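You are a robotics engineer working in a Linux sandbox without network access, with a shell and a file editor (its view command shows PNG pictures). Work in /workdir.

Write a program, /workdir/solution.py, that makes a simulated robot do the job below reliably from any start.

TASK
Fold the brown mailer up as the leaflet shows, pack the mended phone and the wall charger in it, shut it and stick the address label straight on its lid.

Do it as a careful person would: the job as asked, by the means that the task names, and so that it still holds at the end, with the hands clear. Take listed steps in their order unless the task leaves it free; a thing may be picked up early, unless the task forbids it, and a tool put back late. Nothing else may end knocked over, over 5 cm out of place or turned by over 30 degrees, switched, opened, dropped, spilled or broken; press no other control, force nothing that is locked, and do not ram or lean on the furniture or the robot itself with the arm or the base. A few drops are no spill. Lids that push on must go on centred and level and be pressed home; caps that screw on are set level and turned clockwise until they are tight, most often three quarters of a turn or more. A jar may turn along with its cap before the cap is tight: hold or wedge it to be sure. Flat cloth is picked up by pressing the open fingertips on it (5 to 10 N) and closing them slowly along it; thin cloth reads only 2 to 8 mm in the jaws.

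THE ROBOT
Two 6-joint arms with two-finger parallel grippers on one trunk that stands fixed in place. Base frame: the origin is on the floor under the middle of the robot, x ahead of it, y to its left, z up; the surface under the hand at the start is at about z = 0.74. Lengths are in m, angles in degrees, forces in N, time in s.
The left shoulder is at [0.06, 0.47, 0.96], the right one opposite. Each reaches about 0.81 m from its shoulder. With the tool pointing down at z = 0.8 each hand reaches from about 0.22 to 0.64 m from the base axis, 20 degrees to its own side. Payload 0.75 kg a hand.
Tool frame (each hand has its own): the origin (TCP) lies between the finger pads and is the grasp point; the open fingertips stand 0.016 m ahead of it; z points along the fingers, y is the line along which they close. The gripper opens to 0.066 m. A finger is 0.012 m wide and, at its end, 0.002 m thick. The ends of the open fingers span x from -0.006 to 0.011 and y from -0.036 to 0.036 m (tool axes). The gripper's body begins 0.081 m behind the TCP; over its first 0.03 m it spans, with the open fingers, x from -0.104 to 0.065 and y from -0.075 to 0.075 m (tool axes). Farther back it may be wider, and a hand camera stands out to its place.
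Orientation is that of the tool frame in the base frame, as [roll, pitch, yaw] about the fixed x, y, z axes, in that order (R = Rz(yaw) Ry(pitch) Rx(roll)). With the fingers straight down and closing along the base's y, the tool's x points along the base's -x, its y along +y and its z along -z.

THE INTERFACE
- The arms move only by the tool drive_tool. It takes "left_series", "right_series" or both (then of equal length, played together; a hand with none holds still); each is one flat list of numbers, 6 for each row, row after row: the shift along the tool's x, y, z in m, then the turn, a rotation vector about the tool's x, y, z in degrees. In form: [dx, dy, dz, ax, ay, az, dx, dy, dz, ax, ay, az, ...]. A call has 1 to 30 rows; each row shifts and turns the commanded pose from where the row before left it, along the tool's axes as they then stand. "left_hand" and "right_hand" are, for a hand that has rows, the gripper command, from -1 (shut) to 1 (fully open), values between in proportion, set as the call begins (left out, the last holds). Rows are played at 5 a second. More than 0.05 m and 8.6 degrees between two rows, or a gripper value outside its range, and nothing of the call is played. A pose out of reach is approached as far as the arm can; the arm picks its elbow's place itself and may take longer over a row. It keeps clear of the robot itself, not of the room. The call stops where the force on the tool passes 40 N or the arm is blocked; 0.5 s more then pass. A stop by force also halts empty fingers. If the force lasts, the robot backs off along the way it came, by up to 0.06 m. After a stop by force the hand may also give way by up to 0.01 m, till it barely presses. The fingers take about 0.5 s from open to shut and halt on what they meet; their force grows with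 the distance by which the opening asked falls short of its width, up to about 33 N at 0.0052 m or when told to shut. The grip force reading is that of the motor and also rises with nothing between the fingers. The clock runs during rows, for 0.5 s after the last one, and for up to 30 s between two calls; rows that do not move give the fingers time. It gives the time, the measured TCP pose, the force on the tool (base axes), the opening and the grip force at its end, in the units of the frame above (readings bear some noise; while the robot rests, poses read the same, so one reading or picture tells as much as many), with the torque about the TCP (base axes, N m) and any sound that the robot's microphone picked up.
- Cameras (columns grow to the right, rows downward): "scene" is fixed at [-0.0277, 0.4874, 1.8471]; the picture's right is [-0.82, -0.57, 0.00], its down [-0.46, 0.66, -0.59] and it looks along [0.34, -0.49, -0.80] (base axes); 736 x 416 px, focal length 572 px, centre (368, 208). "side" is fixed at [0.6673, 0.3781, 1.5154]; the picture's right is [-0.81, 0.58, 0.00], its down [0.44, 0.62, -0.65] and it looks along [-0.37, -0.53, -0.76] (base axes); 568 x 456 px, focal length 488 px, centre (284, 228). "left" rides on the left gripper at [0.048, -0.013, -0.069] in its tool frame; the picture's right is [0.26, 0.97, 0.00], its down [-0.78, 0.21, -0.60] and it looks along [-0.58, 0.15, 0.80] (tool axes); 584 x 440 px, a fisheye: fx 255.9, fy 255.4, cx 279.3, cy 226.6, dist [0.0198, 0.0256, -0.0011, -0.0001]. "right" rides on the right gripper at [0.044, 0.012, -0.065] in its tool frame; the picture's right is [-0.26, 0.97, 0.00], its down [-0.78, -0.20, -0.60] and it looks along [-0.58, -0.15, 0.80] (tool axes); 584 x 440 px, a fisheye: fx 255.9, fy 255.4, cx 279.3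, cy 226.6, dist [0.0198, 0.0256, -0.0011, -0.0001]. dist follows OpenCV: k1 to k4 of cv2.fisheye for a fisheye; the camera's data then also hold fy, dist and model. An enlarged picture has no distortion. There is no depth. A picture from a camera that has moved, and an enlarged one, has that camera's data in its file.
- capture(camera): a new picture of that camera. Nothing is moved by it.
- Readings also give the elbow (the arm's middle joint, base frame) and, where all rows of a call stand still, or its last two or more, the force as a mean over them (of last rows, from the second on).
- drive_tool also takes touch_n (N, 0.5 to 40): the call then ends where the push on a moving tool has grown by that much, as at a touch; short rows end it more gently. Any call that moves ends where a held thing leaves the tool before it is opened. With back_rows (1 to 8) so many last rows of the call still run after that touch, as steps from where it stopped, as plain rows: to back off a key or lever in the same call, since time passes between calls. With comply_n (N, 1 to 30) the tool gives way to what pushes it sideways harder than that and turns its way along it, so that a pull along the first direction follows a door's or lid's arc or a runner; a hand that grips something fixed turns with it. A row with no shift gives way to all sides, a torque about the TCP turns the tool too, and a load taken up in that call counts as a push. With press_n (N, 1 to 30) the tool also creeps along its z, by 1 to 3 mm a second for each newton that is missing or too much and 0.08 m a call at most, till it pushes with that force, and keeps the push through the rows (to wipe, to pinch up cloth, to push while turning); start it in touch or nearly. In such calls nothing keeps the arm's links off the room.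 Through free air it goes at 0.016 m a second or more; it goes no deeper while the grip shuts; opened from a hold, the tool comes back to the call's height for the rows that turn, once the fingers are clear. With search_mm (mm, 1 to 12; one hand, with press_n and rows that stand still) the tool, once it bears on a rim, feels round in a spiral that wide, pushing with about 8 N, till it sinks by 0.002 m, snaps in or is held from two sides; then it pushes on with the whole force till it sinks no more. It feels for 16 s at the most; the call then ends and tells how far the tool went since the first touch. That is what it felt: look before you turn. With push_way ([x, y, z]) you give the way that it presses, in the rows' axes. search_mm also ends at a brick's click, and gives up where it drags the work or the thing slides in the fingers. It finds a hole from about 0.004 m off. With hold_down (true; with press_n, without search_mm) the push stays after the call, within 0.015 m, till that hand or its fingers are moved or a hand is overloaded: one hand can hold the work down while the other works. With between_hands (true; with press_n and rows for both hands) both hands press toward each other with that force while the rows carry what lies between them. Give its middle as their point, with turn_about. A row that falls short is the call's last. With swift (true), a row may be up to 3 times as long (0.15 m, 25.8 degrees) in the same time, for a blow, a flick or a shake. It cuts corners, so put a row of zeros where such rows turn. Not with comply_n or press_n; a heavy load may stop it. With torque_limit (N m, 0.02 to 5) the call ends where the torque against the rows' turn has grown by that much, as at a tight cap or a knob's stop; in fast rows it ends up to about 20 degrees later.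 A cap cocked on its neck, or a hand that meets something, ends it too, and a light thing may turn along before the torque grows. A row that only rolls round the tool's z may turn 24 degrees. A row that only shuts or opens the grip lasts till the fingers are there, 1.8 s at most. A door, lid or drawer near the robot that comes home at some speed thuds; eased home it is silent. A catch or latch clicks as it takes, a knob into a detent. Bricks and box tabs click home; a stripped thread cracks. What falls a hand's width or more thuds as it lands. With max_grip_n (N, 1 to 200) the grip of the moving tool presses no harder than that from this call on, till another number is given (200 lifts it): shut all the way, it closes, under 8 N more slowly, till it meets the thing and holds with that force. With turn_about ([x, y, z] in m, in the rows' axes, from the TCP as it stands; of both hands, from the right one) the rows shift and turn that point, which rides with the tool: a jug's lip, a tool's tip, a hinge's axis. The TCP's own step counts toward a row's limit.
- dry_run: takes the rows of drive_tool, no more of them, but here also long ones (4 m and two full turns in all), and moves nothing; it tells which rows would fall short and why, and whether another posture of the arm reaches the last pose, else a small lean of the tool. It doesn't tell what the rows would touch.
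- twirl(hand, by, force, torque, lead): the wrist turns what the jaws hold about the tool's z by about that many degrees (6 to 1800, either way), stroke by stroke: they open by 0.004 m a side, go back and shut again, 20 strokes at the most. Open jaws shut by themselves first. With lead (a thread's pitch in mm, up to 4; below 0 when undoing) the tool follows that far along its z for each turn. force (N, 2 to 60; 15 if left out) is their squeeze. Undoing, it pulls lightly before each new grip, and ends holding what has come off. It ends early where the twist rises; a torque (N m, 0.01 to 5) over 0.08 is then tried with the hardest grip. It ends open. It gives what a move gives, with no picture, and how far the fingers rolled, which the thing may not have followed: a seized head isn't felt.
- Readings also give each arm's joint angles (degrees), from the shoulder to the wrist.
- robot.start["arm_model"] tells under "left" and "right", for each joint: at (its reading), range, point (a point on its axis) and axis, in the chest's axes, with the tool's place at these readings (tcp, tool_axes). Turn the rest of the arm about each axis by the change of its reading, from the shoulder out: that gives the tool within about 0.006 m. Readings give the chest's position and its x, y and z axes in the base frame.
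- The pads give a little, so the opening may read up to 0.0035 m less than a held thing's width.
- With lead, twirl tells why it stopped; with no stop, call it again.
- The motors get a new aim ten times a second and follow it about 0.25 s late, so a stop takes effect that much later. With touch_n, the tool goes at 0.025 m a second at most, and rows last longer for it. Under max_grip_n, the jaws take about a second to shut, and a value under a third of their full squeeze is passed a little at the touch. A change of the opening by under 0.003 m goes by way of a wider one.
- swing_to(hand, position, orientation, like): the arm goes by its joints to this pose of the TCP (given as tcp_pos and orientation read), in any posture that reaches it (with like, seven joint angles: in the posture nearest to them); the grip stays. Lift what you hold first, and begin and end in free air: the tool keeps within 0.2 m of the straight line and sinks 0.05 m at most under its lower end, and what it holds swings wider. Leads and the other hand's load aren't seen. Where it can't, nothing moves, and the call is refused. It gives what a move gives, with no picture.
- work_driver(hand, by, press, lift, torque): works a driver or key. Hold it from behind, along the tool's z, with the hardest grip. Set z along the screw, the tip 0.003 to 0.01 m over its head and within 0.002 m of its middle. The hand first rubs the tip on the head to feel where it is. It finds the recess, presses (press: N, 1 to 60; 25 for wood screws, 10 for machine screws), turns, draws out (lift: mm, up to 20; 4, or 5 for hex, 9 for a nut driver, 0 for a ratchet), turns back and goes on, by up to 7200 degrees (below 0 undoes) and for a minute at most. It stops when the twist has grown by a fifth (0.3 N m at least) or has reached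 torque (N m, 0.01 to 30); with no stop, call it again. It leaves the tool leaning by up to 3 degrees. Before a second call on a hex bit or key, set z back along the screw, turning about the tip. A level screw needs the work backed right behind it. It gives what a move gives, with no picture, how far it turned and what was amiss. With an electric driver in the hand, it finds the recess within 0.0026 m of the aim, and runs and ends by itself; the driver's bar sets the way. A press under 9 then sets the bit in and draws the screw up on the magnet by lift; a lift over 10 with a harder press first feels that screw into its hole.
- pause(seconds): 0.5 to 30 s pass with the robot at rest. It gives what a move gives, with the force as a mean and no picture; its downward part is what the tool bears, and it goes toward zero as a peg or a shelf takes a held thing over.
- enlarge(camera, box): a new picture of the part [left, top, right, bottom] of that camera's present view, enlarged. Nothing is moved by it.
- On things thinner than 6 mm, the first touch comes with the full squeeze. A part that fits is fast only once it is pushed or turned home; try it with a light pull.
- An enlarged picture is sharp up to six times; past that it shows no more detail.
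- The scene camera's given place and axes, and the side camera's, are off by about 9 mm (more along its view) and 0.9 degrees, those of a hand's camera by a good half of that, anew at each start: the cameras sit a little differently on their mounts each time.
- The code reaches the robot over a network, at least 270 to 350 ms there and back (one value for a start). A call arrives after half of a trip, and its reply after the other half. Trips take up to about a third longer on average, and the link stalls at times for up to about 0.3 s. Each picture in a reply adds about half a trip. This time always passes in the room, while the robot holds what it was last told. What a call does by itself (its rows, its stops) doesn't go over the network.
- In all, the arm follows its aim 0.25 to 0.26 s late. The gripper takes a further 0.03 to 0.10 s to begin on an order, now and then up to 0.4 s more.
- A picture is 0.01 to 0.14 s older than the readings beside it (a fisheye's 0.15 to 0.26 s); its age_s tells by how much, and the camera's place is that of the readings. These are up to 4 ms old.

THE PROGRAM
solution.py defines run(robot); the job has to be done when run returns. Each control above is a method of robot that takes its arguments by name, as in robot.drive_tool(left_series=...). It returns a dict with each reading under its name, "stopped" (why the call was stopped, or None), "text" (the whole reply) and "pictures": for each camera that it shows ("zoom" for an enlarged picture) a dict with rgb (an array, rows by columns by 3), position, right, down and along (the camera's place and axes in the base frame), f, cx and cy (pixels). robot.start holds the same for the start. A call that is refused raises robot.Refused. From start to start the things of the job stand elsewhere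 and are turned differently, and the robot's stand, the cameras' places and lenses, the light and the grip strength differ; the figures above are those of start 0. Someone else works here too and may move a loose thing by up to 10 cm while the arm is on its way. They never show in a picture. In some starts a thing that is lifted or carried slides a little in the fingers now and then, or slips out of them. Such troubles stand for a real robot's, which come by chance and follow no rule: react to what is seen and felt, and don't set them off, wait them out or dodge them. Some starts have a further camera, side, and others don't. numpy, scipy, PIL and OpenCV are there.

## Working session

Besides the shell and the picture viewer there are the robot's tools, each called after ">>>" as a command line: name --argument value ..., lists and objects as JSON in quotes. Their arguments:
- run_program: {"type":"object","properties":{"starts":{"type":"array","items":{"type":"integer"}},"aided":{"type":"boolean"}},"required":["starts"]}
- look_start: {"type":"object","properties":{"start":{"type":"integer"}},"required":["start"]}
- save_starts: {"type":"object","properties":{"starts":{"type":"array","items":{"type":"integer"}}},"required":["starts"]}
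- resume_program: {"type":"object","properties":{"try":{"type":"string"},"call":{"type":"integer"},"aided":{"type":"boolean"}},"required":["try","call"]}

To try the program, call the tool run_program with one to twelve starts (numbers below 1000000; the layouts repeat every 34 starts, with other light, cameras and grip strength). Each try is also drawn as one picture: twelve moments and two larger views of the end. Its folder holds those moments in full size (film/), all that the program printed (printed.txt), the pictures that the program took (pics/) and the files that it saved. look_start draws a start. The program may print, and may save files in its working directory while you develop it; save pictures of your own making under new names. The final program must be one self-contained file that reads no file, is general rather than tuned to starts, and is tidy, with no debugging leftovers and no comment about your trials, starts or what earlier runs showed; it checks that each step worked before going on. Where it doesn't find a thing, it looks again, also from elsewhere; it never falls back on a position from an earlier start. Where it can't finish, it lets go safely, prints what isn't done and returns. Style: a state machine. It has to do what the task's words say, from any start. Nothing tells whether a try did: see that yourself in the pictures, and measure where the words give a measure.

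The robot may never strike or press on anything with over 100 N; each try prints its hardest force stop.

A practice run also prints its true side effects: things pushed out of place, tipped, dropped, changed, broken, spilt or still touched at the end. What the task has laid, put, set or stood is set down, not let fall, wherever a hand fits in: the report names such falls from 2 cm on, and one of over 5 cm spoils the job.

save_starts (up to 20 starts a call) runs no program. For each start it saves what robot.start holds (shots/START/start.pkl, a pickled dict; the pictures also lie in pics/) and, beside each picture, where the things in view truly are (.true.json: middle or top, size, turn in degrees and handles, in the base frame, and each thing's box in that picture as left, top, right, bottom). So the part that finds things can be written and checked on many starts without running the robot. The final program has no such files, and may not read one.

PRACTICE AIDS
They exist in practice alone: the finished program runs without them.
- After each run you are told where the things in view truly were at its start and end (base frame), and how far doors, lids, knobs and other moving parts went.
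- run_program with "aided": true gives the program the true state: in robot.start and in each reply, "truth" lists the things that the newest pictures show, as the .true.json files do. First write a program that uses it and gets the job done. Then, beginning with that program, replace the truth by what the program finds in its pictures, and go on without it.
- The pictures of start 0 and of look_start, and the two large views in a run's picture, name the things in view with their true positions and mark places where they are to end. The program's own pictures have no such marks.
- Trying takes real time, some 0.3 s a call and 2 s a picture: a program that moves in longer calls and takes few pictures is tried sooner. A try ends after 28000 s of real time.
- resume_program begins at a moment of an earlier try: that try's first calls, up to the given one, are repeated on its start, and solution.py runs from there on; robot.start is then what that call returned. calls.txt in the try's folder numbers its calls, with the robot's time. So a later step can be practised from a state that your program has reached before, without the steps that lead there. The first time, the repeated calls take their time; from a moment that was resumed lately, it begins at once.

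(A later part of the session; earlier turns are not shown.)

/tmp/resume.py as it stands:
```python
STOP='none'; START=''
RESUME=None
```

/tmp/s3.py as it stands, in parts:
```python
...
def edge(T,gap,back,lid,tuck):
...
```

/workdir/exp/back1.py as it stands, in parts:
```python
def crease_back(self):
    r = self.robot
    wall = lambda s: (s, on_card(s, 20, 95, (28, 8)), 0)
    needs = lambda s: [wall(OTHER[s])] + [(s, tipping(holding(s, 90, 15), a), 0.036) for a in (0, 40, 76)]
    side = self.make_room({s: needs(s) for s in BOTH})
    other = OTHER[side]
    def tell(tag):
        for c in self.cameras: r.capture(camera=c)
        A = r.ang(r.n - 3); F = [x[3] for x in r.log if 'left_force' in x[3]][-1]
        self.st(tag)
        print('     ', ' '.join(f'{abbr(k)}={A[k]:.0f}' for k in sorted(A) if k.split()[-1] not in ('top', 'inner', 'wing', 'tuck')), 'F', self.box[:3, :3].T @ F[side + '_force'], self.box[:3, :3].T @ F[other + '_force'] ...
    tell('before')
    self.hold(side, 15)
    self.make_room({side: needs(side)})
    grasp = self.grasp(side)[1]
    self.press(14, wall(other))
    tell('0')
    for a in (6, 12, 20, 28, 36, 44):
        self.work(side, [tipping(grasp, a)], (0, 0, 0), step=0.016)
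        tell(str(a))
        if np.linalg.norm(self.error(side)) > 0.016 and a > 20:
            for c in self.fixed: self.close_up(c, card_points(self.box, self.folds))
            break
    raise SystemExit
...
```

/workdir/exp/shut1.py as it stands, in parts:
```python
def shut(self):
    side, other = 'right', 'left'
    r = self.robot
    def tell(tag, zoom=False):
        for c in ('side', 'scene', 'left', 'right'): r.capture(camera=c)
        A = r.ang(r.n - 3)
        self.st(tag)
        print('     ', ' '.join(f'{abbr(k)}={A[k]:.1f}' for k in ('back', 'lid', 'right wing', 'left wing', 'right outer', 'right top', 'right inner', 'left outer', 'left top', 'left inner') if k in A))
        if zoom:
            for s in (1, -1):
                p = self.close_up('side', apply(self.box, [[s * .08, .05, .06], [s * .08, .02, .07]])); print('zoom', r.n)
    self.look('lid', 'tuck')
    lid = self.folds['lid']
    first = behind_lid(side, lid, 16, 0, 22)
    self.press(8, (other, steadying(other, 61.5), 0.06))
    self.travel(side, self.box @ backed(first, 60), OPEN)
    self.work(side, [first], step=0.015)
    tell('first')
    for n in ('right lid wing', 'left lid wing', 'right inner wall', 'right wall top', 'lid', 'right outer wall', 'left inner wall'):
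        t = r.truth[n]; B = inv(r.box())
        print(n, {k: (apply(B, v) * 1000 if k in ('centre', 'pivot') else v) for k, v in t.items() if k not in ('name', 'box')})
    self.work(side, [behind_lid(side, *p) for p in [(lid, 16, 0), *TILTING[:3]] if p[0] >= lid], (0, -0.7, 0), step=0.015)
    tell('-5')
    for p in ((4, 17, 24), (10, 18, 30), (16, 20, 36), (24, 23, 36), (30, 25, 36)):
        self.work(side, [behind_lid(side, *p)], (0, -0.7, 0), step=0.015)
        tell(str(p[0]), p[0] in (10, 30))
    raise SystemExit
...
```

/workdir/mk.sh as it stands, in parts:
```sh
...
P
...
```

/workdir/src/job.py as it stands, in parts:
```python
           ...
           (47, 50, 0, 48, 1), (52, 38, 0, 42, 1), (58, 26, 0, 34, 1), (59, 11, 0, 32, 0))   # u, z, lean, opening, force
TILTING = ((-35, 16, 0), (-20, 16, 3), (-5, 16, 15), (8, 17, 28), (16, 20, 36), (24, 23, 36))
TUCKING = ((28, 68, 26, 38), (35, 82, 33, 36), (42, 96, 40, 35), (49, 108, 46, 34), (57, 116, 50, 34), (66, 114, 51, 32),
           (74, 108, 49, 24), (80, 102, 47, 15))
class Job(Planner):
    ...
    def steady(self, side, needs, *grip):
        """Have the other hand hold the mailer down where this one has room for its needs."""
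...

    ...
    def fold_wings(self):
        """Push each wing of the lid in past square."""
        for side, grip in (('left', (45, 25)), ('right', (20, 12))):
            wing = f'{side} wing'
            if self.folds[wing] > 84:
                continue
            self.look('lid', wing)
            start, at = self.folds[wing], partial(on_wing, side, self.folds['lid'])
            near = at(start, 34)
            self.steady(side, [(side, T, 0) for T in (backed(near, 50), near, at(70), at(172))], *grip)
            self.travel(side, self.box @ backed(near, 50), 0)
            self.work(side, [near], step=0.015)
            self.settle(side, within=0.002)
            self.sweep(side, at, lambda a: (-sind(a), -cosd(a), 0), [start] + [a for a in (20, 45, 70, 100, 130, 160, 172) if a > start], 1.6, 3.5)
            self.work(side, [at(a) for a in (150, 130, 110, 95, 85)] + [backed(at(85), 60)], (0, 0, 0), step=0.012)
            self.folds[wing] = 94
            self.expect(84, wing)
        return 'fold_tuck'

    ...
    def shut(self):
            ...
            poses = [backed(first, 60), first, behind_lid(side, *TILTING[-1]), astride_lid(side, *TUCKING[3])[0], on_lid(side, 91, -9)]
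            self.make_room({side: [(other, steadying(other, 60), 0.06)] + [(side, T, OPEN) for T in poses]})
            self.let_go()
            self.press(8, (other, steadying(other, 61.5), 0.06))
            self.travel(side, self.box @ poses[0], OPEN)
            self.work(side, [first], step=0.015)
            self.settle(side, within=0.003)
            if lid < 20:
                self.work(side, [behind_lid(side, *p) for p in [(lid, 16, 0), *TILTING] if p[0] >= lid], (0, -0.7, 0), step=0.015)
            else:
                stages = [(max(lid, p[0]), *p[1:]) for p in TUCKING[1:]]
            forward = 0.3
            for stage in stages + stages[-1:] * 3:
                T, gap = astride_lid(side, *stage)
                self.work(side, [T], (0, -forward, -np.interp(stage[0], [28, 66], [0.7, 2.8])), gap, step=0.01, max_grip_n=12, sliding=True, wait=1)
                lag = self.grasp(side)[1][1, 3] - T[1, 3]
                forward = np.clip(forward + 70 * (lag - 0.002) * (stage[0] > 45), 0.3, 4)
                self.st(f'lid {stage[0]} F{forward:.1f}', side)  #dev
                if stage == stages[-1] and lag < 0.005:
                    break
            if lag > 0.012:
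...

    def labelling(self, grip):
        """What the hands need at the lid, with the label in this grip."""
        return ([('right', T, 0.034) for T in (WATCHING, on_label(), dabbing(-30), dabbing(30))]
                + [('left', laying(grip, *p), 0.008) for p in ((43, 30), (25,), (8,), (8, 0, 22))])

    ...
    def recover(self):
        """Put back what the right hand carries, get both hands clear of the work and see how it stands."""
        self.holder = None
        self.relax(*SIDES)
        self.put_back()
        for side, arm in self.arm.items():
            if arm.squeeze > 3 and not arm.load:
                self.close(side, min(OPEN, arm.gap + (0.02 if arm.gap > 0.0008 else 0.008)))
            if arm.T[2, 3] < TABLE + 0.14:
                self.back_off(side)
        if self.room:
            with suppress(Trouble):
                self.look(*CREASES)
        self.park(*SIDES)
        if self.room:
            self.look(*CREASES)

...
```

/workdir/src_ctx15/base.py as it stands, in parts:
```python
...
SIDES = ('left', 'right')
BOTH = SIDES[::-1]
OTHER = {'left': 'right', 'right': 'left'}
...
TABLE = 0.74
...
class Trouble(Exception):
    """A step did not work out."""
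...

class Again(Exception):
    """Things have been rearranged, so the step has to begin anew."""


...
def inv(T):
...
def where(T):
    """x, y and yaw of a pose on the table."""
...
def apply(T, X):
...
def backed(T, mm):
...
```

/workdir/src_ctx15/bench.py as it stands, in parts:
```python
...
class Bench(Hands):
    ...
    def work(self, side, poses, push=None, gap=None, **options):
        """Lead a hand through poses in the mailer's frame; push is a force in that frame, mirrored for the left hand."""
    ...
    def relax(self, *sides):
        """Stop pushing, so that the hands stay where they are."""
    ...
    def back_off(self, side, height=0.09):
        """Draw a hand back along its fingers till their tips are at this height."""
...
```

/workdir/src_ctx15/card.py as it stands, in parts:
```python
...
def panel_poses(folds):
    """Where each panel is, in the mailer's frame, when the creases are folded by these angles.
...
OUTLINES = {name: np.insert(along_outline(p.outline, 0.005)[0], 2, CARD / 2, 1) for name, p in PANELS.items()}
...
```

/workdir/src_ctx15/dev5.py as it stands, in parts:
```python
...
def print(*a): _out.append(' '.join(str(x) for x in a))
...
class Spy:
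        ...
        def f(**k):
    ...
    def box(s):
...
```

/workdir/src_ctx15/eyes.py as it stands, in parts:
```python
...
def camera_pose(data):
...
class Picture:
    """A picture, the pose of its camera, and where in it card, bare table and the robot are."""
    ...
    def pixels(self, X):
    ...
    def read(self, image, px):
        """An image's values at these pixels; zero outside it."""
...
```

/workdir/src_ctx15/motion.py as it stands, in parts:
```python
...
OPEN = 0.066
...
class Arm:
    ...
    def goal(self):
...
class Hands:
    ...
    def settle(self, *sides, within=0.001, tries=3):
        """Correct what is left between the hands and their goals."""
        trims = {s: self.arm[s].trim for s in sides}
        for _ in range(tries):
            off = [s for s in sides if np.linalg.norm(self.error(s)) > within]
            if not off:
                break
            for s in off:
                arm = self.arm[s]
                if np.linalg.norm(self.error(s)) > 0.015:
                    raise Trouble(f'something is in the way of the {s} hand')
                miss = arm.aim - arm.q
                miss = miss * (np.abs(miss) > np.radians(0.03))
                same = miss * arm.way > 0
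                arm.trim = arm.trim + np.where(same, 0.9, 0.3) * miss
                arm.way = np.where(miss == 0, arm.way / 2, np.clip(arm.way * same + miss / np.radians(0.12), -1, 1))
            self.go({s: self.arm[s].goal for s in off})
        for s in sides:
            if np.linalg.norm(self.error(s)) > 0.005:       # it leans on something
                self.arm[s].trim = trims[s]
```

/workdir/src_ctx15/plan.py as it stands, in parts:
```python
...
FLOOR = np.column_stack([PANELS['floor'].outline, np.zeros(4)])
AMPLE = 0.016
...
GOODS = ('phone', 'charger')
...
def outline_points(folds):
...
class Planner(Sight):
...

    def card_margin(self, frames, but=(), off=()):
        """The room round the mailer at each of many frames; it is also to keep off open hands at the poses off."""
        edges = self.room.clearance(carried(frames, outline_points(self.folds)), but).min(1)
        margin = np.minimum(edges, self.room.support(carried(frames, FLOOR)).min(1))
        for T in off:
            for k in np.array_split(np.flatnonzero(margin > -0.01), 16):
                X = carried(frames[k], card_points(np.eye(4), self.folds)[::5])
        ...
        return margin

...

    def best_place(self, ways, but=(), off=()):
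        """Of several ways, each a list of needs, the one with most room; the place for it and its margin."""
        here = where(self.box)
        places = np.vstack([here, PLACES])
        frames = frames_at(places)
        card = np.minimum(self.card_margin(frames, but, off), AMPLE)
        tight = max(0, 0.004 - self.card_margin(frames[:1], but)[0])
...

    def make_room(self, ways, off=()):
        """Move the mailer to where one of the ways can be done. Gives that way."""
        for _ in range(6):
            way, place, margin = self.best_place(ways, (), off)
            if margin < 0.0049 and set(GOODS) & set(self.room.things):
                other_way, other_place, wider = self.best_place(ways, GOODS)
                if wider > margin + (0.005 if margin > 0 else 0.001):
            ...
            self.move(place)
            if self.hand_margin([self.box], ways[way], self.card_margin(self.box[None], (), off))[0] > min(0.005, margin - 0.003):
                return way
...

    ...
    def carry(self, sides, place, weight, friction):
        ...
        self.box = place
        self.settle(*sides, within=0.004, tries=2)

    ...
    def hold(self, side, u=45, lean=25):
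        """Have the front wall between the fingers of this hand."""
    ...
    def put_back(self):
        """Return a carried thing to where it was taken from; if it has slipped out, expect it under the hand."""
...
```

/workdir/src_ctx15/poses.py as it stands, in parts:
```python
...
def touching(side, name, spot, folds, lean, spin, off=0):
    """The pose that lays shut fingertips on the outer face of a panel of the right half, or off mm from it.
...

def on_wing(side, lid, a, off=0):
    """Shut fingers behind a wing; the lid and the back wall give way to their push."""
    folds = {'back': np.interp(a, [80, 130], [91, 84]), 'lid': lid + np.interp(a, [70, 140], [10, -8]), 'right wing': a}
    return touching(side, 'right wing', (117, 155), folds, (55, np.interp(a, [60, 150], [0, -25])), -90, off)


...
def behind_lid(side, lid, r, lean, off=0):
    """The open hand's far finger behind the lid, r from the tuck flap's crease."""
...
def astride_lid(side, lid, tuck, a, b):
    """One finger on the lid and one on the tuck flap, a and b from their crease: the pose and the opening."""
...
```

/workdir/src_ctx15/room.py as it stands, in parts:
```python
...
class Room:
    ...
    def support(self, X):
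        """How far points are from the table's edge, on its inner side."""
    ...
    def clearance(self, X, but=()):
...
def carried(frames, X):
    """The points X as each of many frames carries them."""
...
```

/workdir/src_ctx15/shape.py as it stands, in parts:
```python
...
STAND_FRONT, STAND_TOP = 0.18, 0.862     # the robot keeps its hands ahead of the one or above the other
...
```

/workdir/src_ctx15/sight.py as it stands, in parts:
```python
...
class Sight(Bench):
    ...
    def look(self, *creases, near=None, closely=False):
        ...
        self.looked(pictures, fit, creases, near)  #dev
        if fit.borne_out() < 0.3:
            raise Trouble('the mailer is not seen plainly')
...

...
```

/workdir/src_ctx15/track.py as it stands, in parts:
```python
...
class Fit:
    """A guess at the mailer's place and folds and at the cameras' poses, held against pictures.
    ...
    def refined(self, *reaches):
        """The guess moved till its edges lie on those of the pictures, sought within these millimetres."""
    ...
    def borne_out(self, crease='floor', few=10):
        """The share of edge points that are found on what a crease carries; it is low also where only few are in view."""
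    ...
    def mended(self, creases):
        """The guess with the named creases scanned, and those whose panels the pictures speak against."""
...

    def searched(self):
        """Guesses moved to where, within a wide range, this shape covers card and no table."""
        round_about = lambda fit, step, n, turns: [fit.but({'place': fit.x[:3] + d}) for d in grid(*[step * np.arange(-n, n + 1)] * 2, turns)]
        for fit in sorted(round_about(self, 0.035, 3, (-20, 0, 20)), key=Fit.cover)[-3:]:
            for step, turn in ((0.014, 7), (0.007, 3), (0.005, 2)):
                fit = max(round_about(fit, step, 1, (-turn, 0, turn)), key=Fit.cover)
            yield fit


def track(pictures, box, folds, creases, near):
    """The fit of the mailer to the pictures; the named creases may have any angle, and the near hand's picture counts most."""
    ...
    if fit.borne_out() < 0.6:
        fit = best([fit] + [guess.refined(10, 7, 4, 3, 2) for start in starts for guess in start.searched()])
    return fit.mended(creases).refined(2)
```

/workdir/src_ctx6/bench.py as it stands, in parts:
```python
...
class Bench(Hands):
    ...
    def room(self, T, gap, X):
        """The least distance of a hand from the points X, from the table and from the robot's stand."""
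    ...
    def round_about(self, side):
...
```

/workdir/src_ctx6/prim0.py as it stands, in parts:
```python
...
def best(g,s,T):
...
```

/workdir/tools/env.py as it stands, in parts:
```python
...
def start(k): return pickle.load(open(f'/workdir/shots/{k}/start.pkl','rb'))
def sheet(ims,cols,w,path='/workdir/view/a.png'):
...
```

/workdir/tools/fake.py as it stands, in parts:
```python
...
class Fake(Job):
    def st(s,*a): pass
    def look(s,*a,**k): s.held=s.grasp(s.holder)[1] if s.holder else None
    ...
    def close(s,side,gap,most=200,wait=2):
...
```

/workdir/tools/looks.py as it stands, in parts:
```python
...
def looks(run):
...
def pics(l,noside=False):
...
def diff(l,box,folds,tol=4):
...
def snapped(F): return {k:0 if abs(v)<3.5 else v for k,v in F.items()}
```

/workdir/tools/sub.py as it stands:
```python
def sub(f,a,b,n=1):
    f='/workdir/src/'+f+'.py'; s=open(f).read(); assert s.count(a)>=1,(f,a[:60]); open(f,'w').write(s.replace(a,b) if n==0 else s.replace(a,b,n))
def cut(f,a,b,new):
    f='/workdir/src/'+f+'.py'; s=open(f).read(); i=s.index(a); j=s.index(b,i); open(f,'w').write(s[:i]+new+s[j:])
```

```bash
cd /workdir; export OMP_NUM_THREADS=1; cp -r src src_ctx16; cat > /tmp/e1.py <<'E'
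exec(open('/workdir/tools/sub.py').read())
sub('track','''    def searched(self):
        """Guesses moved to where, within a wide range, this shape covers card and no table."""''','''    def searched(self, step, turns):
        """Guesses moved, by up to three steps and by these turns, to where this shape covers card and no table."""''')
sub('track','''        for fit in sorted(round_about(self, 0.035, 3, (-20, 0, 20)), key=Fit.cover)[-3:]:
            for step, turn in ((0.014, 7), (0.007, 3), (0.005, 2)):
                fit = max(round_about(fit, step, 1, (-turn, 0, turn)), key=Fit.cover)''','''        for fit in sorted(round_about(self, step, 3, turns), key=Fit.cover)[-len(turns):]:
            for shift, turn in ((0.014, 7), (0.007, 3), (0.005, 2)):
                fit = max(round_about(fit, shift, 1, (-turn, 0, turn)), key=Fit.cover)''')
sub('track','''for guess in start.searched()])
    return fit.mended(creases).refined(2)''','''for guess in start.searched(0.035, (-20, 0, 20))])
    fit = fit.mended(creases)
    if fit.borne_out() < 0.4:
        fit = best([fit] + [guess.refined(10, 7, 4, 3, 2).mended(creases) for guess in starts[0].searched(0.04, range(-100, 101, 25))])
    return fit.refined(2)''')
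sub('sight',"if fit.borne_out() < 0.3:","if fit.borne_out() < 0.34:")
E
python3 /tmp/e1.py; cat > /tmp/t1.py <<'E'
exec(open('/workdir/tools/looks.py').read())
np.set_printoptions(precision=1)
L=looks('086_start10')
for i in (108,109,110,114):
  for noside in (0,1):
    l=L[i]; P=pics(l,noside); t=time.time(); f=track(P,l['box'],snapped(l['folds']),l['creases'],l['near']); print(i,noside,len(P),len(l['creases']),diff(l,f.box,f.folds,6),round(f.borne_out(),2),round(time.time()-t), where(inv(l['box'])@l['truth']['box'])*[1e3,1e3,1])
E
python3 /tmp/t1.py
```

```text
108 0 5 16 (array([ -15. ,   42.1, -145.4]), {'back': (85, 91), 'Rwing': (-10, 50), 'lid': (-42, -4), 'tuck': (109, 70)}) 0.14 57 [ 10.2 -68.1  56.9]
108 1 4 16 (array([   3.7,   -7.5, -114.4]), {'Lfear': (5, 89), 'Louter': (50, 90), 'Ltop': (38, 88), 'Lbear': (27, 90), 'back': (83, 91), 'Linner': (70, 91), 'Rwing': (91, 50), 'Lwing': (107, 91), 'lid': (13, -4), 'tuck': (90, 70)}) 0.08 47 [ 10.2 -68.1  56.9]
109 0 4 16 (array([-10.4, -14.9,  15.3]), {'back': (80, 91), 'Rfear': (65, 89), 'Router': (69, 90), 'lid': (12, -4), 'tuck': (59, 70)}) 0.34 41 [ 10.  -68.   57.4]
109 1 3 16 (array([  10.4,    2.8, -149.6]), {'back': (84, 91), 'Rwing': (91, 50), 'Lwing': (78, 91), 'tuck': (-4, 70)}) 0.2 30 [ 10.  -68.   57.4]
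110 0 4 16 (array([  -4.3,    7.1, -158.1]), {'back': (84, 91), 'Rwing': (91, 50), 'Lwing': (47, 91), 'lid': (6, -4), 'tuck': (-9, 70)}) 0.14 37 [ 10.  -68.   57.4]
110 1 3 16 (array([-39. , -15.6,   2.5]), {'back': (82, 91), 'Rbear': (-10, 89), 'Rwing': (9, 50), 'Router': (32, 90), 'lid': (3, -4), 'tuck': (62, 70)}) 0.37 31 [ 10.  -68.   57.4]
114 0 4 2 (array([  -1.1,    5.6, -158.8]), {'back': (83, 91), 'Rwing': (91, 50), 'lid': (8, -4), 'tuck': (-10, 70)}) 0.14 36 [ 10.  -68.   57.4]
114 1 3 2 (array([   6. ,    6.7, -147.3]), {'back': (84, 91), 'Rwing': (91, 50), 'tuck': (26, 70)}) 0.17 28 [ 10.  -68.   57.4]
```

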